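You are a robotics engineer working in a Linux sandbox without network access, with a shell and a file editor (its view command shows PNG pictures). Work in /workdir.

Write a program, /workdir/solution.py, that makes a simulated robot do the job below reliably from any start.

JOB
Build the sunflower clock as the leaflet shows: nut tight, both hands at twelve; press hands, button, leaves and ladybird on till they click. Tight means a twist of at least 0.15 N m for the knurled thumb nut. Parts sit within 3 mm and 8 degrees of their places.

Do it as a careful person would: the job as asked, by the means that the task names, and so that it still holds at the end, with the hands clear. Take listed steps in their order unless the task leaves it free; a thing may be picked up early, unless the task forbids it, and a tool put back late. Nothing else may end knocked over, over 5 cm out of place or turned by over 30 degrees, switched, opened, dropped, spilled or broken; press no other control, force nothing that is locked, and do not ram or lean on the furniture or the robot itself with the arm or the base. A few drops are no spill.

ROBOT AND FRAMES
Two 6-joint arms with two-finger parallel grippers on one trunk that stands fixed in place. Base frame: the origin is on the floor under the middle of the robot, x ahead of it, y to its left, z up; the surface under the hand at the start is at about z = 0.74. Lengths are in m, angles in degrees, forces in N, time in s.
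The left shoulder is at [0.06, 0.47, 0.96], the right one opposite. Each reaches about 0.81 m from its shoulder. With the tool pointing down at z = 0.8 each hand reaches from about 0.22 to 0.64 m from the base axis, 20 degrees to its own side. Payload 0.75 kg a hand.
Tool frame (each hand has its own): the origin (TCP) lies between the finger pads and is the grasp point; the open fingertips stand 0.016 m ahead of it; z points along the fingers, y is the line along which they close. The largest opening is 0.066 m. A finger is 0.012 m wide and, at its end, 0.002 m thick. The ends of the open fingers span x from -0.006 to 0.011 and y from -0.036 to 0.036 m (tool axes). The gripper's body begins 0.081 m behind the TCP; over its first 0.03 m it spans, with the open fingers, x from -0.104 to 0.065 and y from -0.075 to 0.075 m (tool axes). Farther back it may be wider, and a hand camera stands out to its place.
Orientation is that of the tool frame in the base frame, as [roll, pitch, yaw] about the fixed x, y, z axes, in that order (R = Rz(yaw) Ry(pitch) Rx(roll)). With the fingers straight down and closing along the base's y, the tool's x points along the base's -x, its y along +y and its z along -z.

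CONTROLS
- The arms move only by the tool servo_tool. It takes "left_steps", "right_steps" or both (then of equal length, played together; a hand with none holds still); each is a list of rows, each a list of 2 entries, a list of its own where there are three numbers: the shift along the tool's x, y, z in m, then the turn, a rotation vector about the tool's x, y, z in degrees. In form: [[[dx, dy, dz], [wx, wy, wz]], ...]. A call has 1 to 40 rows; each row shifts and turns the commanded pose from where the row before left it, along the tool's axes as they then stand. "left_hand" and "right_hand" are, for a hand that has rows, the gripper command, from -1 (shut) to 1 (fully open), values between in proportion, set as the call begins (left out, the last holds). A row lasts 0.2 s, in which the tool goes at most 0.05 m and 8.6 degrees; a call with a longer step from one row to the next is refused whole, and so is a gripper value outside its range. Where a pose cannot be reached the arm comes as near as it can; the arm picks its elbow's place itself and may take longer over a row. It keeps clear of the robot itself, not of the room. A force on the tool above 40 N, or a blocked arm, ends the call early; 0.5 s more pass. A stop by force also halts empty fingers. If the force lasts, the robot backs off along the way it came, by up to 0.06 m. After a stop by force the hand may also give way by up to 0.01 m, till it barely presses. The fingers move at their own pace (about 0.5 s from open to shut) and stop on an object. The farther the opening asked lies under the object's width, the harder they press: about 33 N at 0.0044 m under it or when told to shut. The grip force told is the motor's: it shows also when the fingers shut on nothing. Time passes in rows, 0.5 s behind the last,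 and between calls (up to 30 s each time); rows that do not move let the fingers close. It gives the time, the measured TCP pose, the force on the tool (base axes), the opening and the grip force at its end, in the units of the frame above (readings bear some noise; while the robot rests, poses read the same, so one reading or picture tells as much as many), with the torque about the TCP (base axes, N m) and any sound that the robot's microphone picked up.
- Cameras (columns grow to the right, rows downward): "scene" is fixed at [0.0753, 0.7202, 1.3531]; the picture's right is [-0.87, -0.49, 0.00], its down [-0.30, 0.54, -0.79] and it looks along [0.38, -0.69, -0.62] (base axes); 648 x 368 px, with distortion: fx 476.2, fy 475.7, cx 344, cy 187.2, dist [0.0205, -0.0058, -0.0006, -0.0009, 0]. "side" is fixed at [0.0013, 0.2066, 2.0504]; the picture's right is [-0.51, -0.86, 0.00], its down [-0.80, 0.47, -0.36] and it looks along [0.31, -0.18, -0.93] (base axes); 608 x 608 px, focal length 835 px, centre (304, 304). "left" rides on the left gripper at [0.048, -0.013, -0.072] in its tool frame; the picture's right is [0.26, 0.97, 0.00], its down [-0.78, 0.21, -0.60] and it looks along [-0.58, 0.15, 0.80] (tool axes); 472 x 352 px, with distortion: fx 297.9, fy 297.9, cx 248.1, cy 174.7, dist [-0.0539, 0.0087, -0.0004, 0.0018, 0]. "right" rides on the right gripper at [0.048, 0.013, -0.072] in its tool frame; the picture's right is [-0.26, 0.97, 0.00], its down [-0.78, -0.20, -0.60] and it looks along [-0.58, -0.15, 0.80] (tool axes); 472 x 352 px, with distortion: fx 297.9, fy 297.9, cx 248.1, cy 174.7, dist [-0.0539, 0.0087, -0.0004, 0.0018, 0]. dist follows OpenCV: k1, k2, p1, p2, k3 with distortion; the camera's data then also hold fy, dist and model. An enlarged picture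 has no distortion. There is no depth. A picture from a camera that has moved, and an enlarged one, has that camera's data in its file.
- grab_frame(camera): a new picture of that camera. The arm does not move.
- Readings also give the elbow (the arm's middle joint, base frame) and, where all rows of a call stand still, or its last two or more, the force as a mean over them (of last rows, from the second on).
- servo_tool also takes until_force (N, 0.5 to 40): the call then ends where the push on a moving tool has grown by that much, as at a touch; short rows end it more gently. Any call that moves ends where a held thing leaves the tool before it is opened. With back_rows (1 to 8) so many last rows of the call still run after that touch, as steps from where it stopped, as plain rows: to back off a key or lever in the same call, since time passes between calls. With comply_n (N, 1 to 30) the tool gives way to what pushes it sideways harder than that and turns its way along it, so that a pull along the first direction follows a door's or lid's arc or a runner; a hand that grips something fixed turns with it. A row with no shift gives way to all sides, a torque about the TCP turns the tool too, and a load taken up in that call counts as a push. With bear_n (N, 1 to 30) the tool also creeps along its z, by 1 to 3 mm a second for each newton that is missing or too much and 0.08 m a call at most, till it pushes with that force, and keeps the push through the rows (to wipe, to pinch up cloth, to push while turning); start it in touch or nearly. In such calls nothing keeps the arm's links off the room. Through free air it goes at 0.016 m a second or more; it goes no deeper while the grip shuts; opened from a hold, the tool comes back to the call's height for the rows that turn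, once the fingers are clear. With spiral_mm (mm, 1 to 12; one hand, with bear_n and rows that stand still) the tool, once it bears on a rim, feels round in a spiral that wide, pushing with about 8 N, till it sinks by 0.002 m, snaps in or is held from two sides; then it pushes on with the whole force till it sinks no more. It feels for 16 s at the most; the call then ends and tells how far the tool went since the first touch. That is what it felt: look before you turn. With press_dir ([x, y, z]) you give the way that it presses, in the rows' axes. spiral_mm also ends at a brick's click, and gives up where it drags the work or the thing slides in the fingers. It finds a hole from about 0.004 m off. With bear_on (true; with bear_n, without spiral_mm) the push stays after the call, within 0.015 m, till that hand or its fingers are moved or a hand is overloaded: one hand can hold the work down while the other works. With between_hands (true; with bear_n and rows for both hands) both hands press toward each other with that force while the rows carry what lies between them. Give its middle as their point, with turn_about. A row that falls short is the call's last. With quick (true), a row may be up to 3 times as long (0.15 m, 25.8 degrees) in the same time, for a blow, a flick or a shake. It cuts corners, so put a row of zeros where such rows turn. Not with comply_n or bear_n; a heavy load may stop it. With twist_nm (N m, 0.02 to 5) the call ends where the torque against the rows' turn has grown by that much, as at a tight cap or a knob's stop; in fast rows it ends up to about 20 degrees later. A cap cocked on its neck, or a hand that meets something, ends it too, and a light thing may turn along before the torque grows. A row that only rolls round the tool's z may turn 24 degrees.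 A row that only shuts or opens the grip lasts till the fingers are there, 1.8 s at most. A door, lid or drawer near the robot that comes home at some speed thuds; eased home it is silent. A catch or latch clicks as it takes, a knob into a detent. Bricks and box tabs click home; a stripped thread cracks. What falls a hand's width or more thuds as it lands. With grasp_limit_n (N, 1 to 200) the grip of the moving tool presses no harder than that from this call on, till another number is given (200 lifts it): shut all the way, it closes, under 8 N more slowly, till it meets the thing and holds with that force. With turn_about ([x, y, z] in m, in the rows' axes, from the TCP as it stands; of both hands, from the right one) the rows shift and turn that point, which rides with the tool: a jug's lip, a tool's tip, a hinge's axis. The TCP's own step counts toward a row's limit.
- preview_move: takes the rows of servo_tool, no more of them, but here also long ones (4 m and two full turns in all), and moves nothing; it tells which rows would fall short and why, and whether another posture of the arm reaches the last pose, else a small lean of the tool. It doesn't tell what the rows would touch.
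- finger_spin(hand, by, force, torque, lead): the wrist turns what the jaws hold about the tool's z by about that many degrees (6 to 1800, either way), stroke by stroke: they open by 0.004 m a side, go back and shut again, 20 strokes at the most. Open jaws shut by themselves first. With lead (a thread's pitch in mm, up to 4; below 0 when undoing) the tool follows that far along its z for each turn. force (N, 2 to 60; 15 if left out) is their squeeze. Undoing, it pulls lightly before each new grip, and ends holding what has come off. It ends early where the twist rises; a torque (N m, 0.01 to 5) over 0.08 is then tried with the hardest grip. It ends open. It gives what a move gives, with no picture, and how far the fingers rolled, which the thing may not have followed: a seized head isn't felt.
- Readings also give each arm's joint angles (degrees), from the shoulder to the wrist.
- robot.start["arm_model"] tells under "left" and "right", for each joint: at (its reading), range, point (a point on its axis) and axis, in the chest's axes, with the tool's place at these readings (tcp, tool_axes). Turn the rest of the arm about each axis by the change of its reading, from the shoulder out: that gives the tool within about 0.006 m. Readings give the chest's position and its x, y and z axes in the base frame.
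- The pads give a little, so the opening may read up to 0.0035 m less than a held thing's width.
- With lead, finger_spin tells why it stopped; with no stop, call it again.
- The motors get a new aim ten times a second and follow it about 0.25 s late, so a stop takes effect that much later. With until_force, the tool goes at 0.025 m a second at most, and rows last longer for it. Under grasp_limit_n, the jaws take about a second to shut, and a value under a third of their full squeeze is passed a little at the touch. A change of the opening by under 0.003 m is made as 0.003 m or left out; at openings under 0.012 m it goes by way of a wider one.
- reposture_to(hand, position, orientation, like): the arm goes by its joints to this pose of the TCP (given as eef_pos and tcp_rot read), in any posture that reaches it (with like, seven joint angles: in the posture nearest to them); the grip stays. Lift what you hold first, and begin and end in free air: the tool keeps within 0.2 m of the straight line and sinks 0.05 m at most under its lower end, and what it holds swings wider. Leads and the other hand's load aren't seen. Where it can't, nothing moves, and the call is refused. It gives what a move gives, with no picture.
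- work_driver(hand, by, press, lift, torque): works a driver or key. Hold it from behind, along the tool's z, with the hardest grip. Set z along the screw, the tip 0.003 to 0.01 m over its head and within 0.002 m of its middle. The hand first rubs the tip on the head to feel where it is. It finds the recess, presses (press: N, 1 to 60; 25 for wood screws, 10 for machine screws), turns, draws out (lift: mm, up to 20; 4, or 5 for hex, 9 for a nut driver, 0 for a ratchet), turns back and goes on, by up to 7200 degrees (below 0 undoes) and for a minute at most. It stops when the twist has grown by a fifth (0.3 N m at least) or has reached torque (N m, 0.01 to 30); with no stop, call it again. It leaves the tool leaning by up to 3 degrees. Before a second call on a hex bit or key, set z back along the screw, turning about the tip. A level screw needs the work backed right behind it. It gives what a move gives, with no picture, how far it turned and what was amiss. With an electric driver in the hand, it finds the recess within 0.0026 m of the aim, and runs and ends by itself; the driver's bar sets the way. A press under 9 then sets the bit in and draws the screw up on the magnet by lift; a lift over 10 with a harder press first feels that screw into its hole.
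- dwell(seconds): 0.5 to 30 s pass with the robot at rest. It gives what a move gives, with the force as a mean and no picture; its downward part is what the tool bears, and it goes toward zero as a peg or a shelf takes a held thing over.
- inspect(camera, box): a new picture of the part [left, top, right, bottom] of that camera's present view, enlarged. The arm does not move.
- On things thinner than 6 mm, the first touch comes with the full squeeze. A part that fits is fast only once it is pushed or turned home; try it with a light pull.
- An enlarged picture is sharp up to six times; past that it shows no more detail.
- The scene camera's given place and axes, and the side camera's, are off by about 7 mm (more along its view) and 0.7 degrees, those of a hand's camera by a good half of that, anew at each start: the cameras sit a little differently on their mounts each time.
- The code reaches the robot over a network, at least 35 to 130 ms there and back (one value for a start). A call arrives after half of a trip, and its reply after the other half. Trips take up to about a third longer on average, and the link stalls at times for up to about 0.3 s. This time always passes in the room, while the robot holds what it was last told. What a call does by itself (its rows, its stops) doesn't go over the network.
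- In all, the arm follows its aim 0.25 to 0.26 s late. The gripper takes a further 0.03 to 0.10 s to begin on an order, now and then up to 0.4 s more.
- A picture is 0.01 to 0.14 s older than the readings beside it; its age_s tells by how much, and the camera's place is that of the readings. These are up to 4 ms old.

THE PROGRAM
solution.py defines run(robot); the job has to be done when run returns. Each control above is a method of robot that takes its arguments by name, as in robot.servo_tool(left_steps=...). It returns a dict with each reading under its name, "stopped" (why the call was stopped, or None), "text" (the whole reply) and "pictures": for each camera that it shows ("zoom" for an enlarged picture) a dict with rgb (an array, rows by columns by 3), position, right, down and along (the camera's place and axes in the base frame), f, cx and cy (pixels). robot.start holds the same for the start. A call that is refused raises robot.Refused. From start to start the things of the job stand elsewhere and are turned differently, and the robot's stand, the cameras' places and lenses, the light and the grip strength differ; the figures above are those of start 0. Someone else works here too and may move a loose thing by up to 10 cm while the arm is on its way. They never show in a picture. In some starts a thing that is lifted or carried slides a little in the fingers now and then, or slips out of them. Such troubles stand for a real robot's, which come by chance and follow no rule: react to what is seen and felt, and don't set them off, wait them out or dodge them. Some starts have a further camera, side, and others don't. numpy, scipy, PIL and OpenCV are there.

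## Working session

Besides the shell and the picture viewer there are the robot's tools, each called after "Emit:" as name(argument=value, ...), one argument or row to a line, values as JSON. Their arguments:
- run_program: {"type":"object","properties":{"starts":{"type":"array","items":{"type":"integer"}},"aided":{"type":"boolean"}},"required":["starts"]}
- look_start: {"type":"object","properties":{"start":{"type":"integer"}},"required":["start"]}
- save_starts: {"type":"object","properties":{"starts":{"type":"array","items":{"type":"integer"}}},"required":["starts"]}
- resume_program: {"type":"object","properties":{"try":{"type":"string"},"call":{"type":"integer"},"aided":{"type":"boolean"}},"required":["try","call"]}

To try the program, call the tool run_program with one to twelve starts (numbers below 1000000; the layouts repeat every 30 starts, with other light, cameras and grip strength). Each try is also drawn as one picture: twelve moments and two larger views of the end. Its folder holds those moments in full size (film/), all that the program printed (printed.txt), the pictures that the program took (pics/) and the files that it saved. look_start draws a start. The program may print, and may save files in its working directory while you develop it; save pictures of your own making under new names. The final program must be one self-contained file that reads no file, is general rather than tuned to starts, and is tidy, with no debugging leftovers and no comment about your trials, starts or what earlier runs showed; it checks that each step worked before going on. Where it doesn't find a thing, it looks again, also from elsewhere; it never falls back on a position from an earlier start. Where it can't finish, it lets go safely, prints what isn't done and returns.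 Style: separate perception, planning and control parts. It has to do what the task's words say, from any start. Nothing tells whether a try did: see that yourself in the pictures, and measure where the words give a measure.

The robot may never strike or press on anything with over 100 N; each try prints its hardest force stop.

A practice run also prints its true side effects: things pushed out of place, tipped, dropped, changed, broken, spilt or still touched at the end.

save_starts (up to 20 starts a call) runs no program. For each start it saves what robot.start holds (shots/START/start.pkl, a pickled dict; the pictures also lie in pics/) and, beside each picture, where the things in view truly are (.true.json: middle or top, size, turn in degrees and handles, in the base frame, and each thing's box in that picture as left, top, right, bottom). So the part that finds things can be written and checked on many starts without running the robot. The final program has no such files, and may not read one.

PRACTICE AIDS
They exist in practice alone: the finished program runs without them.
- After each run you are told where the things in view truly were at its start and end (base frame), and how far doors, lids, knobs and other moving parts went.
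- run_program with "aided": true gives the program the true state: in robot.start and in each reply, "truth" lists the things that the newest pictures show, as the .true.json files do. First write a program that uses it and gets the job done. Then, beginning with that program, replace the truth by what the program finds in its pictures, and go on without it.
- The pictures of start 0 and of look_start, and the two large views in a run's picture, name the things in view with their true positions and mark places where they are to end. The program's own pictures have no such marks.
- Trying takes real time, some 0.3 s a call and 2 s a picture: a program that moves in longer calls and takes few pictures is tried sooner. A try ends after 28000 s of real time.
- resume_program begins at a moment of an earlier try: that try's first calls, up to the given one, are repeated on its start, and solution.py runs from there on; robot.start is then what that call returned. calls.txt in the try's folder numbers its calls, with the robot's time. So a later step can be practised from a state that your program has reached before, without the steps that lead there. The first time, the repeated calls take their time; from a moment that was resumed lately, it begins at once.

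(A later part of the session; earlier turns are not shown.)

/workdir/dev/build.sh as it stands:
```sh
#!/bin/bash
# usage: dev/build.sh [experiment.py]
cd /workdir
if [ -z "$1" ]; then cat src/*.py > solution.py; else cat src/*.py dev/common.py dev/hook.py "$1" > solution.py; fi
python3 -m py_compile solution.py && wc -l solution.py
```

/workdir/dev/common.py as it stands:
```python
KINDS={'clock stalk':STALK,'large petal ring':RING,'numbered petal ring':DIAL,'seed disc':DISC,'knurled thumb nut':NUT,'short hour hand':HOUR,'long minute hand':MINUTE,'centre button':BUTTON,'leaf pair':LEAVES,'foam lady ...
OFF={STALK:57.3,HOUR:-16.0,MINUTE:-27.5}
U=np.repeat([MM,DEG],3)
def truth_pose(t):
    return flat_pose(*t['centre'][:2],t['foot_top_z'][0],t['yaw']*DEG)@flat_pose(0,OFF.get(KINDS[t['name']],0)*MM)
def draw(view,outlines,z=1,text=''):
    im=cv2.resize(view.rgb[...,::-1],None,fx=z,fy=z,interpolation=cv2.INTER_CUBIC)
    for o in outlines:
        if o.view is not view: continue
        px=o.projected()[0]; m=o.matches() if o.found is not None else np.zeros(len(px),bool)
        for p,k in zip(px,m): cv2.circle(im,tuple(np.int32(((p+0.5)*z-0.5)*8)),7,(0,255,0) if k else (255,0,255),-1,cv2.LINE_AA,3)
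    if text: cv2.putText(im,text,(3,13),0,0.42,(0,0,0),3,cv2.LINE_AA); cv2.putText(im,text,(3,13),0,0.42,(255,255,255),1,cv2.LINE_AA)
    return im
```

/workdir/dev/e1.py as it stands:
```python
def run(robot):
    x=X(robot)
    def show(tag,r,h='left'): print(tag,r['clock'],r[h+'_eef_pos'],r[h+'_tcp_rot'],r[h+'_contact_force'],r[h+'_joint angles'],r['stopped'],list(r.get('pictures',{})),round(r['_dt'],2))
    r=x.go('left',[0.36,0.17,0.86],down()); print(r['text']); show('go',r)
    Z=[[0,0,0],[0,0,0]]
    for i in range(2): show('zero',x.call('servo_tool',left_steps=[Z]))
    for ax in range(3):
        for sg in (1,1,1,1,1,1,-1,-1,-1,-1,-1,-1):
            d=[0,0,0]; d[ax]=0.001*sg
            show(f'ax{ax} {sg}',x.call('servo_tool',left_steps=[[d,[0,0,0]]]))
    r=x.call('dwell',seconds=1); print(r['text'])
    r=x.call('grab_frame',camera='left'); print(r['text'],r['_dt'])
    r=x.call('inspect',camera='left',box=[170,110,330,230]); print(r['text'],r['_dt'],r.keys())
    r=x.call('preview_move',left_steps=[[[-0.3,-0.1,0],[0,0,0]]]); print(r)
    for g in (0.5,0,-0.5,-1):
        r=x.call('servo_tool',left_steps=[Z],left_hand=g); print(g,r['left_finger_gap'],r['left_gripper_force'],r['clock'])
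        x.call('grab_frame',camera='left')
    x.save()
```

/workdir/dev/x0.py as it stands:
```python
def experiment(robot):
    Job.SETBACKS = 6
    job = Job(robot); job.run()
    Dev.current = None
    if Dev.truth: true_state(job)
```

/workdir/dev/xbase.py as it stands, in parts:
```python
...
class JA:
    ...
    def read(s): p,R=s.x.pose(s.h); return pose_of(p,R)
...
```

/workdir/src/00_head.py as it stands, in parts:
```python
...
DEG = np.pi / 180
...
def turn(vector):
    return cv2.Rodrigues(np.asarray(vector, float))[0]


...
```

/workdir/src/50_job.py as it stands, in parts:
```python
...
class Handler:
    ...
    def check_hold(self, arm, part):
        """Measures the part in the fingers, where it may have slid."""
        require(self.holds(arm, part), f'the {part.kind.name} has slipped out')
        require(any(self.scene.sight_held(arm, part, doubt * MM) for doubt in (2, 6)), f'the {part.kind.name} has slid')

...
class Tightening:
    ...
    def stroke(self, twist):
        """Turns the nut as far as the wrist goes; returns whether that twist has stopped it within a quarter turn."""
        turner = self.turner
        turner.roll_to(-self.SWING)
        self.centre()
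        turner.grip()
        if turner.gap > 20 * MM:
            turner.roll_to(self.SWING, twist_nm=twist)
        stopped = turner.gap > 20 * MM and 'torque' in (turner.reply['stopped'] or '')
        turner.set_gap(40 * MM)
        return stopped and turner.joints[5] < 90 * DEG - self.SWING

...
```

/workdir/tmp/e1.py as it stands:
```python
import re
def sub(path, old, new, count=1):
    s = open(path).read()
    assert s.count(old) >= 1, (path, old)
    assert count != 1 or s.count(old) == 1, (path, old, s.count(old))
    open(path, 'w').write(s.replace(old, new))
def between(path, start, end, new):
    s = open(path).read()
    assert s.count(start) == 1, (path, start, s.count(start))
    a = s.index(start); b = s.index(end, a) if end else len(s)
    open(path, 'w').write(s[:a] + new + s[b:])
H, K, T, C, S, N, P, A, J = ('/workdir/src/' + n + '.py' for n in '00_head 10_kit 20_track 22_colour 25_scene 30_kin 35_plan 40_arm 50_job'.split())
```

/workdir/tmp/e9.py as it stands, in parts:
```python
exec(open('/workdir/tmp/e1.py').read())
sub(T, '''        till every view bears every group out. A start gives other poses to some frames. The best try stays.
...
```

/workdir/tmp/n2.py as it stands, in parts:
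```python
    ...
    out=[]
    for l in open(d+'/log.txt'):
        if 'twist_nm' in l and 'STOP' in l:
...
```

```bash
cd /workdir; python3 - <<'E'
exec(open('/workdir/tmp/e1.py').read())
sub(J,'returns whether that twist has stopped it within a quarter turn."""','returns whether that twist has stopped it almost at once."""')
sub(J,"turner.joints[5] < 90 * DEG - self.SWING","turner.joints[5] < 45 * DEG - self.SWING")
import glob,re
n=0
for d in sorted(glob.glob('/workdir/runs/0[23]*')):
    if d.split('/')[-1][:3] not in ('023','024','029','030','032','033','036','037'): continue
    try: L=open(d+'/log.txt').read().split('\n')
    except Exception: continue
    n+=1; last=''
    for k,l in enumerate(L):
        if '>> take' in l: last=l.split('take')[1].strip(); k0=k
        if 'held thing left' in l or 'slipped out' in l or 'has slid' in l:
            moves=sum('servo_' in x for x in L[k0:k])
            print(d.split('/')[-1],last[:28],'|',re.sub(r'F \[.*gap','gap',l)[:120], 'moves since take',moves)
print(n)
E
```

```text
023_start15 stalk left tilt 42 cost 0.0 | [959]   . servo_ r 40 {'twist_nm': 0.25} t 997.90 gap 0.00 STOP stopped in row 37 (right hand): the held thing left the  moves since take 89
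023_start5 stalk left tilt 42 cost 0.0 | [713]   . servo_ r 40 {'twist_nm': 0.25} t 848.50 gap 0.00 STOP stopped in row 6 (right hand): the held thing left the t moves since take 98
024_start9 stalk left tilt 42 cost 0.0 | [494]   . servo_ r 37 {'twist_nm': 0.25} t 651.20 gap 0.00 STOP stopped in row 21 (right hand): the held thing left the  moves since take 76
029_start9 stalk left tilt 42 cost 0.0 | [628]   . servo_ r 37 {'twist_nm': 0.25} t 779.50 gap 0.00 STOP stopped in row 22 (right hand): the held thing left the  moves since take 75
029_start9 stalk left tilt 42 cost 0.0 | [662]   . servo_ r 36 {'twist_nm': 0.25} t 826.80 gap 0.00 STOP stopped in row 6 (right hand): the held thing left the t moves since take 101
029_start9 stalk left tilt 42 cost 0.0 | [679]   . servo_ r 36 {'twist_nm': 0.25} t 846.30 gap 0.00 STOP stopped in row 6 (right hand): the held thing left the t moves since take 114
029_start9 stalk left tilt 42 cost 0.0 | [695]   . servo_ r 36 {'twist_nm': 0.25} t 863.60 gap 0.00 STOP stopped in row 7 (right hand): the held thing left the t moves since take 126
029_start9 stalk left tilt 42 cost 0.0 | [708]   . servo_ r 36 {'twist_nm': 0.25} t 881.40 gap 0.00 STOP stopped in row 11 (right hand): the held thing left the  moves since take 135
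029_start9 stalk left tilt 42 cost 0.0 | [721]   . servo_ r 36 {'twist_nm': 0.25} t 897.90 gap 0.00 STOP stopped in row 7 (right hand): the held thing left the t moves since take 144
029_start9 stalk left tilt 42 cost 0.0 | [738]   . servo_ r 36 {'twist_nm': 0.25} t 915.90 gap 0.00 STOP stopped in row 7 (right hand): the held thing left the t moves since take 157
029_start9 stalk left tilt 42 cost 0.0 | [751]   . servo_ r 36 {'twist_nm': 0.25} t 931.40 gap 0.00 STOP stopped in row 7 (right hand): the held thing left the t moves since take 166
029_start9 stalk left tilt 42 cost 0.0 | [765]   . servo_ r 36 {'twist_nm': 0.25} t 947.80 gap 0.00 STOP stopped in row 7 (right hand): the held thing left the t moves since take 176
029_start9 stalk left tilt 42 cost 0.0 | [778]   . servo_ r 36 {'twist_nm': 0.25} t 964.50 gap 0.00 STOP stopped in row 7 (right hand): the held thing left the t moves since take 185
029_start9 stalk left tilt 42 cost 0.0 | [791]   . servo_ r 36 {'twist_nm': 0.25} t 980.10 gap 0.00 STOP stopped in row 7 (right hand): the held thing left the t moves since take 194
029_start9 stalk left tilt 42 cost 0.0 | [805]   . servo_ r 36 {'twist_nm': 0.25} t 996.30 gap 0.00 STOP stopped in row 6 (right hand): the held thing left the t moves since take 204
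029_start9 stalk left tilt 42 cost 0.0 | [819]   . servo_ r 36 {'twist_nm': 0.25} t 1010.70 gap 0.00 STOP stopped in row 6 (right hand): the held thing left the  moves since take 214
029_start9 stalk left tilt 42 cost 0.0 | [834]   . servo_ r 37 {'twist_nm': 0.25} t 1027.30 gap 0.00 STOP stopped in row 8 (right hand): the held thing left the  moves since take 225
029_start9 stalk left tilt 42 cost 0.0 | [850]   . servo_ r 36 {'twist_nm': 0.25} t 1045.10 gap 0.00 STOP stopped in row 7 (right hand): the held thing left the  moves since take 237
029_start9 stalk left tilt 42 cost 0.0 | [955]   . servo_ r 36 {'twist_nm': 0.25} t 1170.60 gap 0.00 STOP stopped in row 17 (right hand): the held thing left the moves since take 21
029_start9 stalk left tilt 42 cost 0.0 | [979]   . servo_ r 36 {'twist_nm': 0.25} t 1200.20 gap 0.00 STOP stopped in row 13 (right hand): the held thing left the moves since take 41
029_start9 stalk left tilt 42 cost 0.0 | [990]   . servo_ r 36 {'twist_nm': 0.25} t 1213.90 gap 0.00 STOP stopped in row 6 (right hand): the held thing left the  moves since take 48
029_start9 stalk left tilt 42 cost 0.0 | [1001]   . servo_ r 36 {'twist_nm': 0.25} t 1226.40 gap 0.00 STOP stopped in row 8 (right hand): the held thing left the moves since take 55
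029_start9 stalk left tilt 42 cost 0.0 | [1021]   . servo_ r 36 {'twist_nm': 0.25} t 1252.00 gap 0.00 STOP stopped in row 7 (right hand): the held thing left the moves since take 71
029_start9 stalk left tilt 42 cost 0.0 | [1035]   . servo_ r 36 {'twist_nm': 0.25} t 1268.00 gap 0.00 STOP stopped in row 7 (right hand): the held thing left the moves since take 81
029_start9 stalk left tilt 42 cost 0.0 | [1056]   . servo_ r 36 {'twist_nm': 0.25} t 1289.80 gap 0.00 STOP stopped in row 8 (right hand): the held thing left the moves since take 98
029_start9 stalk left tilt 42 cost 0.0 | [1070]   . servo_ r 36 {'twist_nm': 0.25} t 1308.90 gap 0.00 STOP stopped in row 13 (right hand): the held thing left th moves since take 108
029_start9 stalk left tilt 42 cost 0.0 | [1082]   . servo_ r 36 {'twist_nm': 0.25} t 1325.80 gap 0.00 STOP stopped in row 12 (right hand): the held thing left th moves since take 116
029_start9 stalk left tilt 42 cost 0.0 | [1093]   . servo_ r 36 {'twist_nm': 0.25} t 1340.90 gap 0.00 STOP stopped in row 11 (right hand): the held thing left th moves since take 123
029_start9 stalk left tilt 42 cost 0.0 | [1102]   . servo_ r 36 {'twist_nm': 0.25} t 1357.60 gap 0.00 STOP stopped in row 27 (right hand): the held thing left th moves since take 128
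029_start9 stalk left tilt 42 cost 0.0 | [1127]   . servo_ r 36 {'twist_nm': 0.25} t 1391.70 gap 0.00 STOP stopped in row 7 (right hand): the held thing left the moves since take 149
029_start9 stalk left tilt 42 cost 0.0 | [1173]   . servo_ r 36 {'twist_nm': 0.25} t 1447.50 gap 0.00 STOP stopped in row 7 (right hand): the held thing left the moves since take 189
029_start9 stalk left tilt 42 cost 0.0 | [1196]   . servo_ r 36 {'twist_nm': 0.25} t 1470.60 gap 0.00 STOP stopped in row 9 (right hand): the held thing left the moves since take 208
029_start9 stalk left tilt 42 cost 0.0 | [1207]   . servo_ r 36 {'twist_nm': 0.25} t 1483.40 gap 0.00 STOP stopped in row 8 (right hand): the held thing left the moves since take 215
029_start9 stalk left tilt 42 cost 0.0 | [1224]   . servo_ r 36 {'twist_nm': 0.25} t 1504.50 gap 0.00 STOP stopped in row 8 (right hand): the held thing left the moves since take 228
029_start9 stalk left tilt 42 cost 0.0 | [1241]   . servo_ r 36 {'twist_nm': 0.25} t 1526.10 gap 0.00 STOP stopped in row 13 (right hand): the held thing left th moves since take 241
029_start9 stalk left tilt 42 cost 0.0 | [1256]   . servo_ r 36 {'twist_nm': 0.25} t 1547.60 gap 0.00 STOP stopped in row 8 (right hand): the held thing left the moves since take 252
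029_start9 stalk left tilt 42 cost 0.0 | [1267]   . servo_ r 36 {'twist_nm': 0.25} t 1559.50 gap 0.00 STOP stopped in row 8 (right hand): the held thing left the moves since take 259
029_start9 stalk left tilt 42 cost 0.0 | [1282]   . servo_ r 36 {'twist_nm': 0.25} t 1582.70 gap 0.00 STOP stopped in row 9 (right hand): the held thing left the moves since take 270
029_start9 stalk left tilt 42 cost 0.0 | [1297]   . servo_ r 36 {'twist_nm': 0.25} t 1600.60 gap 0.00 STOP stopped in row 8 (right hand): the held thing left the moves since take 281
029_start9 stalk left tilt 42 cost 0.0 | [1311]   . servo_ r 36 {'twist_nm': 0.25} t 1617.50 gap 0.00 STOP stopped in row 8 (right hand): the held thing left the moves since take 291
029_start9 stalk left tilt 42 cost 0.0 | [1333]   . servo_ r 36 {'twist_nm': 0.25} t 1638.00 gap 0.00 STOP stopped in row 5 (right hand): the held thing left the moves since take 309
029_start9 stalk left tilt 42 cost 0.0 | [1344]   . servo_ r 36 {'twist_nm': 0.25} t 1651.50 gap 0.00 STOP stopped in row 7 (right hand): the held thing left the moves since take 316
030_start11 stalk left tilt 42 cost 0.0 | [1230]   . servo_ r 39 {'twist_nm': 0.25} t 1437.10 gap 0.40 STOP stopped in row 35 (right hand): the held thing left th moves since take 127
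030_start17 stalk left tilt 42 cost 0.0 | [852]   . servo_ r 38 {'twist_nm': 0.25} t 1095.90 gap 0.00 STOP stopped in row 8 (right hand): the held thing left the  moves since take 148
030_start25 hour hand right tilt 0 cost  | [1096] !! setback step the hour hand has slid moves since take 13
032_start23 stalk left tilt 0 cost 1.8 | [247]   . repost l 0 {'hand': 'left', 'position': [0.4379379317942219, 0.15669377743351548, 0.8030439809119212], 'orient moves since take 6
032_start23 stalk left tilt 0 cost 1.8 | [248] !! setback place_stalk the stalk has slipped out moves since take 7
032_start23 stalk left tilt 0 cost 1.8 | [409]   . servo_ l 3  t 420.40 gap 0.00 STOP stopped in row 1 (left hand): the held thing left the tool; the commanded p moves since take 8
032_start23 thumb nut right tilt 0 cost  | [662] !! setback step the thumb nut has slid moves since take 7
032_start23 thumb nut right tilt 0 cost  | [664]   . servo_ l 2 {'left_hand': 1.0} t 736.60 gap 64.20 STOP stopped in row 1 (right hand): the held thing left the t moves since take 7
032_start23 thumb nut right tilt 0 cost  | [831]   . servo_ r 21  t 905.20 gap 0.00 STOP stopped in row 10 (right hand): the held thing left the tool; the commande moves since take 8
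032_start24 numbered petal ring right ti | [327]   . servo_ r 34  t 354.10 gap 12.00 STOP stopped in row 6 (right hand): the held thing left the tool; the commande moves since take 9
032_start5 thumb nut right tilt 0 cost  | [724]   . servo_ r 2  t 753.50 gap 0.00 STOP stopped in row 2 (right hand): the held thing left the tool; the commanded  moves since take 6
032_start5 thumb nut right tilt 0 cost  | [724] !! setback step the thumb nut has slipped out moves since take 7
033_start28 thumb nut right tilt 0 cost  | [268]   . servo_ r 5  t 238.30 gap 0.00 STOP stopped in row 5 (right hand): the held thing left the tool; the commanded  moves since take 10
033_start28 stalk right tilt 33 cost 7.1 | [480]   . servo_ r 33  t 438.70 gap 0.00 STOP stopped in row 6 (right hand): the held thing left the tool; the commanded moves since take 16
033_start33 large petal ring left tilt 0 | [361] !! setback step the large petal ring has slid moves since take 10
033_start33 numbered petal ring right ti | [696]   . servo_ r 7  t 670.40 gap 30.70 STOP stopped in row 5 (right hand): the held thing left the tool; the commanded moves since take 10
033_start33 numbered petal ring right ti | [716] !! setback aim the numbered petal ring has slipped out moves since take 15
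033_start37 thumb nut right tilt 0 cost  | [558]   . servo_ r 15  t 630.60 gap 0.00 STOP stopped in row 7 (right hand): the held thing left the tool; the commanded moves since take 17
033_start37 leaves left tilt 0 cost 1.5 | [1234] !! setback step the leaves has slid moves since take 8
033_start38 numbered petal ring right ti | [382]   . servo_ r 12  t 406.20 gap 19.10 STOP stopped in row 4 (right hand): the held thing left the tool; the commande moves since take 8
036_start61 numbered petal ring right ti | [364] !! setback step the numbered petal ring has slid moves since take 14
036_start61 hour hand right tilt 0 cost  | [949] !! setback step the hour hand has slid moves since take 9
036_start62 hour hand right tilt 0 cost  | [902] !! setback step the hour hand has slid moves since take 8
036_start66 thumb nut right tilt 0 cost  | [617] !! setback step the thumb nut has slid moves since take 6
036_start66 thumb nut right tilt 0 cost  | [619]   . servo_ l 2 {'left_hand': 1.0} t 654.60 gap 63.90 STOP stopped in row 1 (right hand): the held thing left the t moves since take 6
036_start67 ladybird left tilt 0 cost 2. | [1337] !! setback step the ladybird has slid moves since take 7
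037_start77 thumb nut left tilt 0 cost 1 | [663]   . servo_ l 23  t 693.40 gap 0.00 STOP stopped in row 5 (left hand): the held thing left the tool; the commanded  moves since take 7
037_start80 stalk left tilt 0 cost 2.4 | [243]   . servo_ l 21  t 228.40 gap 0.00 STOP stopped in row 5 (left hand): the held thing left the tool; the commanded  moves since take 11
037_start82 seed disc left tilt 0 cost 1 | [688] !! setback step the seed disc has slid moves since take 15
72
```

```bash
cd /workdir; f(){ echo "== $1"; awk -v a=$2 -v b=$3 -F'[][]' '$2>=a && $2<=b' runs/$1/log.txt | sed -E "s/\{'hand.*\} t/ t/; s/F \[.*gap/gap/; s/; the commanded.*//" | cut -c1-130; }; f 036_start66 606 619; f 032_start23 652 664; f 037_start77 654 663; f 032_start5 716 724
```

```text
== 036_start66
[606]   ~ sight_thumb 0.81 tries 1
[607]   . servo_ r 3  t 646.20 gap 44.40  
[607]    settled [-0.1 -0.4 -0.6] 0.1
[609]   ~ sight_thumb 0.76 tries 1
[610]   . servo_ r 2 {'right_hand': -1.0, 'grasp_limit_n': 200} t 648.60 gap 26.00  
[612]   ~ sight_thumb 0.52 tries 2
[613]   . servo_ r 2  t 650.90 gap 27.10  
[615]   ? FAILED sight_held_thumb 0.09 tries 3
[617]   ? FAILED sight_held_thumb 0.13 tries 3
[617]    hold [-0.  0.  0.  0.  0.  0.] gap 0.0
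[617] !! setback step the thumb nut has slid
[618]    truth stalk [346.89   2.17 740.  ] -167.00 tilt 0 mine [346.14   2.46 740.01] -167.03
[618]    truth thumb nut [-101.47  161.12    0.  ] -174.0 tilt 0 age 0 mine [ 4.18 -0.2  18.06] 97.4 179.4
[618] >> let_go left
[619]   . servo_ l 2 {'left_hand': 1.0} t 654.60 gap 63.90 STOP stopped in row 1 (right hand): the held thing left the tool
== 032_start23
[652]   . servo_ r 3  t 727.90 gap 42.90  
[652]    settled [-0.6 -0.5 -0.2] 0.2
[654]   ~ sight_thumb 0.73 tries 1
[655]   . servo_ r 2 {'right_hand': -1.0, 'grasp_limit_n': 200} t 730.40 gap 25.10  
[657]   ~ sight_thumb 0.52 tries 2
[658]   . servo_ r 2  t 732.80 gap 26.20  
[660]   ? FAILED sight_held_thumb 0.11 tries 3
[662]   ? FAILED sight_held_thumb 0.14 tries 3
[662]    hold [0. 0. 0. 0. 0. 0.] gap 0.0
[662] !! setback step the thumb nut has slid
[663]    truth stalk [304.89  11.17 740.  ] -167.00 tilt 0 mine [314.55  10.81 740.  ] -167.23
[663]    truth thumb nut [-68.11 141.11   0.  ] -37.0 tilt 0 age 0 mine [ 4.22 -0.22 18.21] 168.4 179.4
[663] >> let_go left
[664]   . servo_ l 2 {'left_hand': 1.0} t 736.60 gap 64.20 STOP stopped in row 1 (right hand): the held thing left the tool
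== 037_start77
[655]   ~ sight_thumb 0.75 tries 1
[656]   . servo_ l 2 {'left_hand': -1.0, 'grasp_limit_n': 200} t 686.60 gap 25.50  
[658]   ~ sight_thumb 0.58 tries 2
[659]   . servo_ l 2  t 688.70 gap 25.50  
[661]   ~ sight_held_thumb 0.78 tries 1
[661]    hold [ 0.2  0.   0.6 -0.5  0.7  0.5] gap 25.5
[662]   . repost l 0  t 690.60 gap 25.50  
[663]   . servo_ l 23  t 693.40 gap 0.00 STOP stopped in row 5 (left hand): the held thing left the tool
[663] !! setback step a move has ended early
== 032_start5
[717]   ~ sight_thumb 0.65 tries 1
[718]   . servo_ r 2  t 748.00 gap 43.90  
[718]    settled [-0.1 -0.6  0.2] 0.2
[720]   ~ sight_thumb 0.73 tries 1
[721]   . servo_ r 2 {'right_hand': -1.0, 'grasp_limit_n': 200} t 750.50 gap 25.20  
[723]   ~ sight_thumb 0.67 tries 1
[724]   . servo_ r 2  t 753.50 gap 0.00 STOP stopped in row 2 (right hand): the held thing left the tool
[724]    hold [ 0. -0. -0.  0.  0.  0.] gap 0.0
[724] !! setback step the thumb nut has slipped out
```

```bash
cd /workdir; dev/build.sh dev/x0.py
```

```text
2579 solution.py
```

Emit:
run_program(
  starts=[74,83,84,85,86,87,88,89,90,91,92,93],
  aided=true,
)

```text
start 74: the program ran to its end; ended at 1576 s after 1174 calls; force stops 0; side effects: none; picture: runs/038_start74/film.png
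truly, at the start (base frame, m): clock stalk middle [0.374, 0.099, 0.787], turned 86.0 degrees; large petal ring middle [0.528, 0.341, 0.745], turned -96.0 degrees; numbered petal ring middle [0.507, -0.178, 0.745], turned 5.0 degrees; seed disc middle [0.372, 0.215, 0.746], turned -155.0 degrees; knurled thumb nut middle [0.466, -0.052, 0.745], turned -74.0 degrees; short hour hand middle [0.328, -0.038, 0.745], turned 104.0 degrees; long minute hand middle [0.314, -0.155, 0.745], turned 18.0 degrees; centre button middle [0.234, -0.013, 0.747], turned 159.0 degrees; leaf pair middle [0.256, 0.249, 0.746], turned -112.0 degrees; foam ladybird middle [0.494, 0.014, 0.749], turned 157.0 degrees; spire middle [0.282, 0.485, 0.758], turned -90.0 degrees; onion dome middle [0.332, 0.555, 0.77], turned -90.0 degrees; pavilion roof middle [0.482, 0.545, 0.763], turned -86.0 degrees; leaflet middle [0.725, -0.001, 0.873], turned -95.0 degrees
truly, at the end (base frame, m): clock stalk middle [0.315, 0.057, 0.787], turned -168.0 degrees; large petal ring middle [0.326, 0.001, 0.767], turned -170.0 degrees; numbered petal ring middle [0.326, 0.001, 0.778], turned -168.0 degrees; seed disc middle [0.326, 0.001, 0.79], turned 80.0 degrees; knurled thumb nut middle [0.326, 0.001, 0.801], turned -110.0 degrees; short hour hand middle [0.329, -0.014, 0.814], turned -169.0 degrees; long minute hand middle [0.331, -0.026, 0.824], turned -169.0 degrees; centre button middle [0.326, 0.001, 0.836], turned 116.0 degrees; leaf pair middle [0.304, 0.111, 0.768], turned 10.0 degrees; foam ladybird middle [0.297, 0.142, 0.771], turned 126.0 degrees; onion dome middle [0.332, 0.555, 0.77], turned -90.0 degrees; spire middle [0.282, 0.485, 0.758], turned -90.0 degrees; lotus petal middle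 [0.458, -0.549, 0.788], turned -90.0 degrees; flower urn middle [0.287, 0.635, 0.776], turned -90.0 degrees; lotus petal middle [0.458, -0.625, 0.788], turned -90.0 degrees; pavilion roof middle [0.482, 0.545, 0.763], turned -86.0 degrees
The clock is built.
calls 1174 real 2067 cpu 234

start 83: the program ran to its end; ended at 1574 s after 1291 calls; force stops 0; side effects: none; picture: runs/038_start83/film.png
truly, at the start (base frame, m): clock stalk middle [0.421, 0.153, 0.787], turned 113.0 degrees; large petal ring middle [0.499, 0.343, 0.745], turned -11.0 degrees; numbered petal ring middle [0.539, -0.08, 0.745], turned 7.0 degrees; seed disc middle [0.245, 0.052, 0.746], turned -143.0 degrees; knurled thumb nut middle [0.404, -0.112, 0.745], turned 157.0 degrees; short hour hand middle [0.405, -0.002, 0.745], turned 162.0 degrees; long minute hand middle [0.334, -0.026, 0.745], turned 158.0 degrees; centre button middle [0.292, -0.138, 0.747], turned 60.0 degrees; leaf pair middle [0.27, 0.337, 0.746], turned 151.0 degrees; foam ladybird middle [0.379, 0.364, 0.749], turned 0.0 degrees; spire middle [0.282, 0.485, 0.758], turned -90.0 degrees; onion dome middle [0.332, 0.555, 0.77], turned -90.0 degrees; pavilion roof middle [0.482, 0.545, 0.763], turned -86.0 degrees
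truly, at the end (base frame, m): clock stalk middle [0.283, 0.06, 0.787], turned -167.0 degrees; large petal ring middle [0.296, 0.004, 0.767], turned -166.0 degrees; numbered petal ring middle [0.296, 0.004, 0.778], turned -167.0 degrees; seed disc middle [0.296, 0.004, 0.79], turned 154.0 degrees; knurled thumb nut middle [0.296, 0.004, 0.801], turned 16.0 degrees; short hour hand middle [0.3, -0.011, 0.814], turned -167.0 degrees; long minute hand middle [0.302, -0.023, 0.824], turned -167.0 degrees; centre button middle [0.296, 0.004, 0.836], turned -166.0 degrees; leaf pair middle [0.27, 0.113, 0.768], turned 13.0 degrees; foam ladybird middle [0.263, 0.144, 0.771], turned 119.0 degrees; onion dome middle [0.332, 0.555, 0.77], turned -90.0 degrees; spire middle [0.282, 0.485, 0.758], turned -90.0 degrees; flower urn middle [0.287, 0.635, 0.776], turned -90.0 degrees; lotus petal middle [0.458, -0.549, 0.788], turned -90.0 degrees; lotus petal middle [0.458, -0.625, 0.788], turned -90.0 degrees; pavilion roof middle [0.482, 0.545, 0.763], turned -86.0 degrees
Setback: the minute hand is not where it was.
The clock is built.
calls 1291 real 2022 cpu 199

start 84: the program ran to its end; ended at 1672 s after 1369 calls; force stops 0; side effects: none; picture: runs/038_start84/film.png
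truly, at the start (base frame, m): clock stalk middle [0.455, 0.05, 0.787], turned -90.0 degrees; large petal ring middle [0.59, 0.306, 0.745], turned -173.0 degrees; numbered petal ring middle [0.629, -0.137, 0.745], turned 34.0 degrees; seed disc middle [0.42, 0.16, 0.746], turned 113.0 degrees; knurled thumb nut middle [0.413, -0.06, 0.745], turned -160.0 degrees; short hour hand middle [0.393, -0.151, 0.745], turned -105.0 degrees; long minute hand middle [0.375, -0.215, 0.745], turned 113.0 degrees; centre button middle [0.494, -0.043, 0.747], turned 9.0 degrees; leaf pair middle [0.407, 0.352, 0.746], turned 35.0 degrees; foam ladybird middle [0.659, 0.139, 0.749], turned 146.0 degrees; spire middle [0.382, 0.435, 0.758], turned -90.0 degrees; onion dome middle [0.432, 0.505, 0.77], turned -90.0 degrees; pavilion roof middle [0.582, 0.495, 0.763], turned -86.0 degrees
truly, at the end (base frame, m): clock stalk middle [0.342, 0.05, 0.787], turned -168.0 degrees; large petal ring middle [0.353, -0.007, 0.767], turned -168.0 degrees; numbered petal ring middle [0.353, -0.007, 0.778], turned -168.0 degrees; seed disc middle [0.353, -0.006, 0.79], turned 5.0 degrees; knurled thumb nut middle [0.354, -0.006, 0.801], turned -66.0 degrees; short hour hand middle [0.357, -0.022, 0.814], turned -167.0 degrees; long minute hand middle [0.359, -0.033, 0.824], turned -169.0 degrees; centre button middle [0.354, -0.006, 0.836], turned -101.0 degrees; leaf pair middle [0.331, 0.104, 0.768], turned 11.0 degrees; foam ladybird middle [0.324, 0.135, 0.771], turned 51.0 degrees; flower urn middle [0.387, 0.585, 0.776], turned -90.0 degrees; spire middle [0.382, 0.435, 0.758], turned -90.0 degrees; onion dome middle [0.432, 0.505, 0.77], turned -90.0 degrees; lotus petal middle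 [0.558, -0.599, 0.788], turned -90.0 degrees; lotus petal middle [0.558, -0.675, 0.788], turned -90.0 degrees; pavilion roof middle [0.582, 0.495, 0.763], turned -86.0 degrees
Setback: the thumb nut is lost from sight.
The clock is built.
calls 1369 real 2098 cpu 209

start 85: the program ran to its end; ended at 1662 s after 1433 calls; force stops 0; side effects: none; picture: runs/038_start85/film.png
truly, at the start (base frame, m): clock stalk middle [0.407, -0.027, 0.787], turned -92.0 degrees; large petal ring middle [0.5, 0.204, 0.745], turned -99.0 degrees; numbered petal ring middle [0.5, -0.237, 0.745], turned -96.0 degrees; seed disc middle [0.645, -0.049, 0.746], turned -100.0 degrees; knurled thumb nut middle [0.352, -0.115, 0.745], turned 31.0 degrees; short hour hand middle [0.322, -0.231, 0.745], turned -18.0 degrees; long minute hand middle [0.359, -0.321, 0.745], turned -26.0 degrees; centre button middle [0.561, -0.119, 0.747], turned 13.0 degrees; leaf pair middle [0.346, 0.139, 0.746], turned -91.0 degrees; foam ladybird middle [0.505, 0.075, 0.749], turned -33.0 degrees; spire middle [0.332, 0.335, 0.758], turned -90.0 degrees; onion dome middle [0.382, 0.405, 0.77], turned -90.0 degrees; pavilion roof middle [0.532, 0.395, 0.763], turned -86.0 degrees; lotus petal middle [0.508, -0.699, 0.788], turned -90.0 degrees
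truly, at the end (base frame, m): clock stalk middle [0.316, 0.048, 0.787], turned -173.0 degrees; large petal ring middle [0.323, -0.008, 0.767], turned -172.0 degrees; numbered petal ring middle [0.323, -0.008, 0.778], turned -174.0 degrees; seed disc middle [0.323, -0.008, 0.79], turned 95.0 degrees; knurled thumb nut middle [0.323, -0.009, 0.801], turned -84.0 degrees; short hour hand middle [0.325, -0.025, 0.814], turned -174.0 degrees; long minute hand middle [0.326, -0.036, 0.824], turned -174.0 degrees; centre button middle [0.323, -0.009, 0.836], turned 152.0 degrees; leaf pair middle [0.309, 0.102, 0.769], turned -174.0 degrees; foam ladybird middle [0.305, 0.134, 0.771], turned 3.0 degrees; flower urn middle [0.337, 0.485, 0.776], turned -90.0 degrees; onion dome middle [0.382, 0.405, 0.77], turned -90.0 degrees; spire middle [0.332, 0.335, 0.758], turned -90.0 degrees; pavilion floor middle [0.477, 0.62, 0.754], turned -90.0 degrees; lotus petal middle [0.508, -0.699, 0.788], turned -90.0 degrees; pavilion roof middle [0.532, 0.395, 0.763], turned -86.0 degrees
Setback: the stalk is not where it was.
The clock is built.
calls 1433 real 2102 cpu 219

start 86: the program ran to its end; ended at 2340 s after 2110 calls; force stops 0; side effects: none; picture: runs/038_start86/film.png
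truly, at the start (base frame, m): clock stalk middle [0.481, -0.027, 0.787], turned -94.0 degrees; large petal ring middle [0.612, 0.183, 0.745], turned 85.0 degrees; numbered petal ring middle [0.608, -0.235, 0.745], turned -9.0 degrees; seed disc middle [0.462, 0.118, 0.746], turned -48.0 degrees; knurled thumb nut middle [0.49, -0.144, 0.745], turned -87.0 degrees; short hour hand middle [0.399, -0.188, 0.745], turned 174.0 degrees; long minute hand middle [0.447, -0.279, 0.745], turned 118.0 degrees; centre button middle [0.347, -0.089, 0.747], turned -22.0 degrees; leaf pair middle [0.337, 0.196, 0.746], turned 63.0 degrees; foam ladybird middle [0.555, -0.116, 0.749], turned 140.0 degrees; spire middle [0.382, 0.335, 0.758], turned -90.0 degrees; onion dome middle [0.432, 0.405, 0.77], turned -90.0 degrees
truly, at the end (base frame, m): clock stalk middle [0.335, 0.052, 0.787], turned -172.0 degrees; large petal ring middle [0.344, -0.005, 0.767], turned -171.0 degrees; numbered petal ring middle [0.343, -0.005, 0.778], turned -172.0 degrees; seed disc middle [0.343, -0.005, 0.79], turned 153.0 degrees; knurled thumb nut middle [0.343, -0.005, 0.801], turned -74.0 degrees; short hour hand middle [0.345, -0.021, 0.814], turned -172.0 degrees; long minute hand middle [0.347, -0.032, 0.824], turned -172.0 degrees; centre button middle [0.343, -0.005, 0.836], turned -67.0 degrees; leaf pair middle [0.327, 0.106, 0.768], turned 8.0 degrees; foam ladybird middle [0.323, 0.138, 0.771], turned 134.0 degrees; flower urn middle [0.387, 0.485, 0.776], turned -90.0 degrees; onion dome middle [0.432, 0.405, 0.77], turned -90.0 degrees; spire middle [0.382, 0.335, 0.758], turned -90.0 degrees; pavilion floor middle [0.527, 0.62, 0.754], turned -90.0 degrees; lotus petal middle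 [0.558, -0.699, 0.788], turned -90.0 degrees; pavilion roof middle [0.582, 0.395, 0.763], turned -86.0 degrees
Setback: the stalk has slid.
Setback: the stalk has slid.
Setback: the large petal ring has slid.
Setback: a move has ended early.
The clock is built.
calls 2110 real 2422 cpu 232

start 87: the program ran to its end; ended at 1588 s after 1273 calls; force stops 0; side effects: none; picture: runs/038_start87/film.png
truly, at the start (base frame, m): clock stalk middle [0.441, 0.001, 0.787], turned -4.0 degrees; large petal ring middle [0.526, 0.298, 0.745], turned 72.0 degrees; numbered petal ring middle [0.592, -0.165, 0.745], turned 84.0 degrees; seed disc middle [0.371, 0.159, 0.746], turned 104.0 degrees; knurled thumb nut middle [0.586, 0.058, 0.745], turned 0.0 degrees; short hour hand middle [0.336, -0.091, 0.745], turned -171.0 degrees; long minute hand middle [0.42, -0.222, 0.745], turned 177.0 degrees; centre button middle [0.45, 0.163, 0.747], turned -177.0 degrees; leaf pair middle [0.333, 0.364, 0.746], turned -171.0 degrees; foam ladybird middle [0.293, 0.039, 0.749], turned 42.0 degrees; spire middle [0.332, 0.435, 0.758], turned -90.0 degrees
truly, at the end (base frame, m): clock stalk middle [0.329, 0.051, 0.787], turned -169.0 degrees; large petal ring middle [0.34, -0.006, 0.767], turned -169.0 degrees; numbered petal ring middle [0.341, -0.005, 0.778], turned -169.0 degrees; seed disc middle [0.34, -0.006, 0.79], turned -143.0 degrees; knurled thumb nut middle [0.341, -0.006, 0.801], turned -62.0 degrees; short hour hand middle [0.344, -0.021, 0.814], turned -169.0 degrees; long minute hand middle [0.346, -0.033, 0.824], turned -169.0 degrees; centre button middle [0.341, -0.006, 0.836], turned 155.0 degrees; leaf pair middle [0.319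, 0.104, 0.768], turned 11.0 degrees; foam ladybird middle [0.313, 0.136, 0.771], turned 6.0 degrees; flower urn middle [0.337, 0.585, 0.776], turned -90.0 degrees; onion dome middle [0.382, 0.505, 0.77], turned -90.0 degrees; spire middle [0.332, 0.435, 0.758], turned -90.0 degrees; lotus petal middle [0.508, -0.599, 0.788], turned -90.0 degrees; lotus petal middle [0.508, -0.675, 0.788], turned -90.0 degrees; pavilion roof middle [0.532, 0.495, 0.763], turned -86.0 degrees
The clock is built.
calls 1273 real 2080 cpu 190

start 88: the program ran to its end; ended at 1809 s after 1444 calls; force stops 0; side effects: none; picture: runs/038_start88/film.png
truly, at the start (base frame, m): clock stalk middle [0.544, -0.006, 0.787], turned 84.0 degrees; large petal ring middle [0.595, 0.173, 0.745], turned -92.0 degrees; numbered petal ring middle [0.611, -0.168, 0.745], turned -96.0 degrees; seed disc middle [0.453, 0.173, 0.746], turned -86.0 degrees; knurled thumb nut middle [0.362, -0.028, 0.745], turned -73.0 degrees; short hour hand middle [0.429, -0.135, 0.745], turned -51.0 degrees; long minute hand middle [0.479, -0.209, 0.745], turned 141.0 degrees; centre button middle [0.323, 0.079, 0.747], turned 58.0 degrees; leaf pair middle [0.392, 0.348, 0.746], turned 142.0 degrees; foam ladybird middle [0.345, 0.198, 0.749], turned 20.0 degrees; spire middle [0.382, 0.435, 0.758], turned -90.0 degrees
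truly, at the end (base frame, m): clock stalk middle [0.331, 0.053, 0.787], turned -170.0 degrees; large petal ring middle [0.34, -0.004, 0.767], turned -170.0 degrees; numbered petal ring middle [0.34, -0.004, 0.778], turned -170.0 degrees; seed disc middle [0.341, -0.003, 0.79], turned 162.0 degrees; knurled thumb nut middle [0.341, -0.003, 0.801], turned 126.0 degrees; short hour hand middle [0.344, -0.019, 0.814], turned -170.0 degrees; long minute hand middle [0.345, -0.03, 0.824], turned -172.0 degrees; centre button middle [0.341, -0.003, 0.836], turned 138.0 degrees; leaf pair middle [0.321, 0.107, 0.768], turned -168.0 degrees; foam ladybird middle [0.315, 0.139, 0.771], turned -180.0 degrees; spire middle [0.382, 0.435, 0.758], turned -90.0 degrees; onion dome middle [0.432, 0.505, 0.77], turned -90.0 degrees; lotus petal middle [0.558, -0.599, 0.788], turned -90.0 degrees; lotus petal middle [0.558, -0.675, 0.788], turned -90.0 degrees; pavilion roof middle [0.582, 0.495, 0.763], turned -86.0 degrees; lotus petal middle [0.558, -0.751, 0.788], turned -90.0 degrees
Setback: the button is lost from sight.
The clock is built.
calls 1444 real 2181 cpu 233

start 89: the program ran to its end; ended at 1596 s after 1210 calls; force stops 0; side effects: none; picture: runs/038_start89/film.png
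truly, at the start (base frame, m): clock stalk middle [0.503, 0.134, 0.787], turned 90.0 degrees; large petal ring middle [0.563, 0.313, 0.745], turned -24.0 degrees; numbered petal ring middle [0.569, -0.114, 0.745], turned 44.0 degrees; seed disc middle [0.332, 0.016, 0.746], turned -3.0 degrees; knurled thumb nut middle [0.467, 0.042, 0.745], turned -116.0 degrees; short hour hand middle [0.403, -0.081, 0.745], turned 13.0 degrees; long minute hand middle [0.387, -0.158, 0.745], turned 72.0 degrees; centre button middle [0.423, 0.216, 0.747], turned 63.0 degrees; leaf pair middle [0.376, 0.368, 0.746], turned -137.0 degrees; foam ladybird middle [0.319, 0.127, 0.749], turned -63.0 degrees
truly, at the end (base frame, m): clock stalk middle [0.341, 0.058, 0.787], turned -167.0 degrees; large petal ring middle [0.354, 0.002, 0.767], turned -168.0 degrees; numbered petal ring middle [0.354, 0.002, 0.778], turned -168.0 degrees; seed disc middle [0.354, 0.002, 0.79], turned -172.0 degrees; knurled thumb nut middle [0.354, 0.002, 0.801], turned -164.0 degrees; short hour hand middle [0.358, -0.014, 0.814], turned -167.0 degrees; long minute hand middle [0.36, -0.025, 0.824], turned -168.0 degrees; centre button middle [0.354, 0.002, 0.836], turned -92.0 degrees; leaf pair middle [0.329, 0.111, 0.768], turned 12.0 degrees; foam ladybird middle [0.322, 0.142, 0.771], turned -20.0 degrees; spire middle [0.332, 0.485, 0.758], turned -90.0 degrees; onion dome middle [0.382, 0.555, 0.77], turned -90.0 degrees; flower urn middle [0.337, 0.635, 0.776], turned -90.0 degrees; lotus petal middle [0.508, -0.549, 0.788], turned -90.0 degrees; lotus petal middle [0.508, -0.625, 0.788], turned -90.0 degrees; lotus petal middle [0.508, -0.701, 0.788], turned -90.0 degrees
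The clock is built.
calls 1210 real 2088 cpu 194

start 90: the program ran to its end; ended at 1377 s after 1126 calls; force stops 0; side effects: none; picture: runs/038_start90/film.png
truly, at the start (base frame, m): clock stalk middle [0.336, 0.065, 0.787], turned -93.0 degrees; large petal ring middle [0.523, 0.279, 0.745], turned -100.0 degrees; numbered petal ring middle [0.485, -0.177, 0.745], turned 172.0 degrees; seed disc middle [0.336, 0.168, 0.746], turned -102.0 degrees; knurled thumb nut middle [0.376, -0.042, 0.745], turned 170.0 degrees; short hour hand middle [0.286, -0.139, 0.745], turned 30.0 degrees; long minute hand middle [0.371, -0.207, 0.745], turned -9.0 degrees; centre button middle [0.248, -0.061, 0.747], turned 34.0 degrees; leaf pair middle [0.318, 0.29, 0.746], turned -66.0 degrees; foam ladybird middle [0.263, 0.183, 0.749], turned -142.0 degrees; spire middle [0.282, 0.435, 0.758], turned -90.0 degrees; onion dome middle [0.332, 0.505, 0.77], turned -90.0 degrees; leaflet middle [0.747, -0.008, 0.873], turned -90.0 degrees; pavilion roof middle [0.482, 0.495, 0.763], turned -86.0 degrees
truly, at the end (base frame, m): clock stalk middle [0.294, 0.044, 0.787], turned -169.0 degrees; large petal ring middle [0.305, -0.012, 0.767], turned -168.0 degrees; numbered petal ring middle [0.304, -0.012, 0.778], turned -169.0 degrees; seed disc middle [0.305, -0.012, 0.79], turned 46.0 degrees; knurled thumb nut middle [0.305, -0.012, 0.801], turned 101.0 degrees; short hour hand middle [0.309, -0.027, 0.814], turned -166.0 degrees; long minute hand middle [0.311, -0.039, 0.824], turned -168.0 degrees; centre button middle [0.305, -0.012, 0.836], turned 118.0 degrees; leaf pair middle [0.283, 0.098, 0.768], turned -169.0 degrees; foam ladybird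 middle [0.277, 0.129, 0.771], turned -102.0 degrees; onion dome middle [0.332, 0.505, 0.77], turned -90.0 degrees; spire middle [0.282, 0.435, 0.758], turned -90.0 degrees; lotus petal middle [0.458, -0.599, 0.788], turned -90.0 degrees; lotus petal middle [0.458, -0.675, 0.788], turned -90.0 degrees; pavilion roof middle [0.482, 0.495, 0.763], turned -86.0 degrees; lotus petal middle [0.458, -0.751, 0.788], turned -90.0 degrees
The clock is built.
calls 1126 real 1903 cpu 202

start 91: the program ran to its end; ended at 1354 s after 1099 calls; force stops 0; side effects: none; picture: runs/038_start91/film.png
truly, at the start (base frame, m): clock stalk middle [0.364, 0.036, 0.787], turned -89.0 degrees; large petal ring middle [0.531, 0.193, 0.745], turned 11.0 degrees; numbered petal ring middle [0.523, -0.136, 0.745], turned -86.0 degrees; seed disc middle [0.317, 0.285, 0.746], turned 89.0 degrees; knurled thumb nut middle [0.305, -0.044, 0.745], turned -68.0 degrees; short hour hand middle [0.413, -0.206, 0.745], turned -12.0 degrees; long minute hand middle [0.264, -0.144, 0.745], turned 138.0 degrees; centre button middle [0.246, 0.167, 0.747], turned 95.0 degrees; leaf pair middle [0.339, 0.171, 0.746], turned -87.0 degrees; foam ladybird middle [0.468, 0.317, 0.749], turned -104.0 degrees
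truly, at the end (base frame, m): clock stalk middle [0.299, 0.062, 0.787], turned -166.0 degrees; large petal ring middle [0.312, 0.007, 0.767], turned -166.0 degrees; numbered petal ring middle [0.313, 0.006, 0.778], turned -166.0 degrees; seed disc middle [0.313, 0.007, 0.79], turned -154.0 degrees; knurled thumb nut middle [0.313, 0.007, 0.801], turned 146.0 degrees; short hour hand middle [0.316, -0.009, 0.814], turned -167.0 degrees; long minute hand middle [0.319, -0.02, 0.824], turned -168.0 degrees; centre button middle [0.313, 0.007, 0.836], turned -143.0 degrees; leaf pair middle [0.285, 0.115, 0.768], turned 13.0 degrees; foam ladybird middle [0.277, 0.146, 0.771], turned -27.0 degrees; flower urn middle [0.287, 0.585, 0.776], turned -90.0 degrees; onion dome middle [0.332, 0.505, 0.77], turned -90.0 degrees; spire middle [0.282, 0.435, 0.758], turned -90.0 degrees; lotus petal middle [0.458, -0.599, 0.788], turned -90.0 degrees; lotus petal middle [0.458, -0.675, 0.788], turned -90.0 degrees; pavilion roof middle [0.482, 0.495, 0.763], turned -86.0 degrees
The clock is built.
calls 1099 real 1830 cpu 184

start 92: the program ran to its end; ended at 1463 s after 1165 calls; force stops 0; side effects: none; picture: runs/038_start92/film.png
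truly, at the start (base frame, m): clock stalk middle [0.455, 0.1, 0.787], turned -90.0 degrees; large petal ring middle [0.588, 0.32, 0.745], turned 87.0 degrees; numbered petal ring middle [0.614, -0.142, 0.745], turned 91.0 degrees; seed disc middle [0.492, -0.006, 0.746], turned 44.0 degrees; knurled thumb nut middle [0.606, 0.039, 0.745], turned -169.0 degrees; short hour hand middle [0.48, -0.111, 0.745], turned 25.0 degrees; long minute hand middle [0.354, -0.143, 0.745], turned 99.0 degrees; centre button middle [0.384, 0.214, 0.747], turned -25.0 degrees; leaf pair middle [0.41, 0.32, 0.746], turned -94.0 degrees; foam ladybird middle [0.332, 0.227, 0.749], turned -158.0 degrees; spire middle [0.382, 0.485, 0.758], turned -90.0 degrees
truly, at the end (base frame, m): clock stalk middle [0.339, 0.052, 0.787], turned -169.0 degrees; large petal ring middle [0.35, -0.005, 0.767], turned -169.0 degrees; numbered petal ring middle [0.351, -0.005, 0.778], turned -169.0 degrees; seed disc middle [0.35, -0.003, 0.79], turned 94.0 degrees; knurled thumb nut middle [0.35, -0.004, 0.801], turned -95.0 degrees; short hour hand middle [0.353, -0.02, 0.814], turned -168.0 degrees; long minute hand middle [0.355, -0.031, 0.824], turned -170.0 degrees; centre button middle [0.35, -0.004, 0.836], turned -123.0 degrees; leaf pair middle [0.328, 0.106, 0.768], turned 11.0 degrees; foam ladybird middle [0.322, 0.137, 0.771], turned -13.0 degrees; spire middle [0.382, 0.485, 0.758], turned -90.0 degrees; flower urn middle [0.387, 0.635, 0.776], turned -90.0 degrees; onion dome middle [0.432, 0.555, 0.77], turned -90.0 degrees; lotus petal middle [0.558, -0.549, 0.788], turned -90.0 degrees; lotus petal middle [0.558, -0.625, 0.788], turned -90.0 degrees; lotus petal middle [0.558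, -0.701, 0.788], turned -90.0 degrees
The clock is built.
calls 1165 real 1911 cpu 156

start 93: the program ran to its end; ended at 1469 s after 1199 calls; force stops 0; side effects: none; picture: runs/038_start93/film.png
truly, at the start (base frame, m): clock stalk middle [0.373, 0.063, 0.787], turned -95.0 degrees; large petal ring middle [0.411, 0.26, 0.745], turned 81.0 degrees; numbered petal ring middle [0.491, -0.115, 0.745], turned 167.0 degrees; seed disc middle [0.554, 0.093, 0.746], turned 77.0 degrees; knurled thumb nut middle [0.347, -0.049, 0.745], turned -138.0 degrees; short hour hand middle [0.303, -0.127, 0.745], turned -10.0 degrees; long minute hand middle [0.291, -0.206, 0.745], turned 133.0 degrees; centre button middle [0.285, -0.028, 0.747], turned 41.0 degrees; leaf pair middle [0.238, 0.227, 0.746], turned -108.0 degrees; foam ladybird middle [0.302, 0.392, 0.749], turned 83.0 degrees; spire middle [0.282, 0.435, 0.758], turned -90.0 degrees; onion dome middle [0.332, 0.505, 0.77], turned -90.0 degrees; pavilion roof middle [0.482, 0.495, 0.763], turned -86.0 degrees
truly, at the end (base frame, m): clock stalk middle [0.3, 0.057, 0.787], turned -170.0 degrees; large petal ring middle [0.311, 0.001, 0.767], turned -169.0 degrees; numbered petal ring middle [0.31, 0.0, 0.778], turned -170.0 degrees; seed disc middle [0.31, 0.001, 0.79], turned -62.0 degrees; knurled thumb nut middle [0.31, 0.001, 0.801], turned 122.0 degrees; short hour hand middle [0.313, -0.015, 0.814], turned -171.0 degrees; long minute hand middle [0.316, -0.026, 0.824], turned -169.0 degrees; centre button middle [0.31, 0.001, 0.836], turned -94.0 degrees; leaf pair middle [0.29, 0.111, 0.768], turned -170.0 degrees; foam ladybird middle [0.284, 0.142, 0.771],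 turned 141.0 degrees; onion dome middle [0.332, 0.505, 0.77], turned -90.0 degrees; spire middle [0.282, 0.435, 0.758], turned -90.0 degrees; lotus petal middle [0.458, -0.599, 0.788], turned -90.0 degrees; lotus petal middle [0.458, -0.675, 0.788], turned -90.0 degrees; pavilion roof middle [0.482, 0.495, 0.763], turned -86.0 degrees; lotus petal middle [0.458, -0.751, 0.788], turned -90.0 degrees
The clock is built.
calls 1199 real 1880 cpu 162
```

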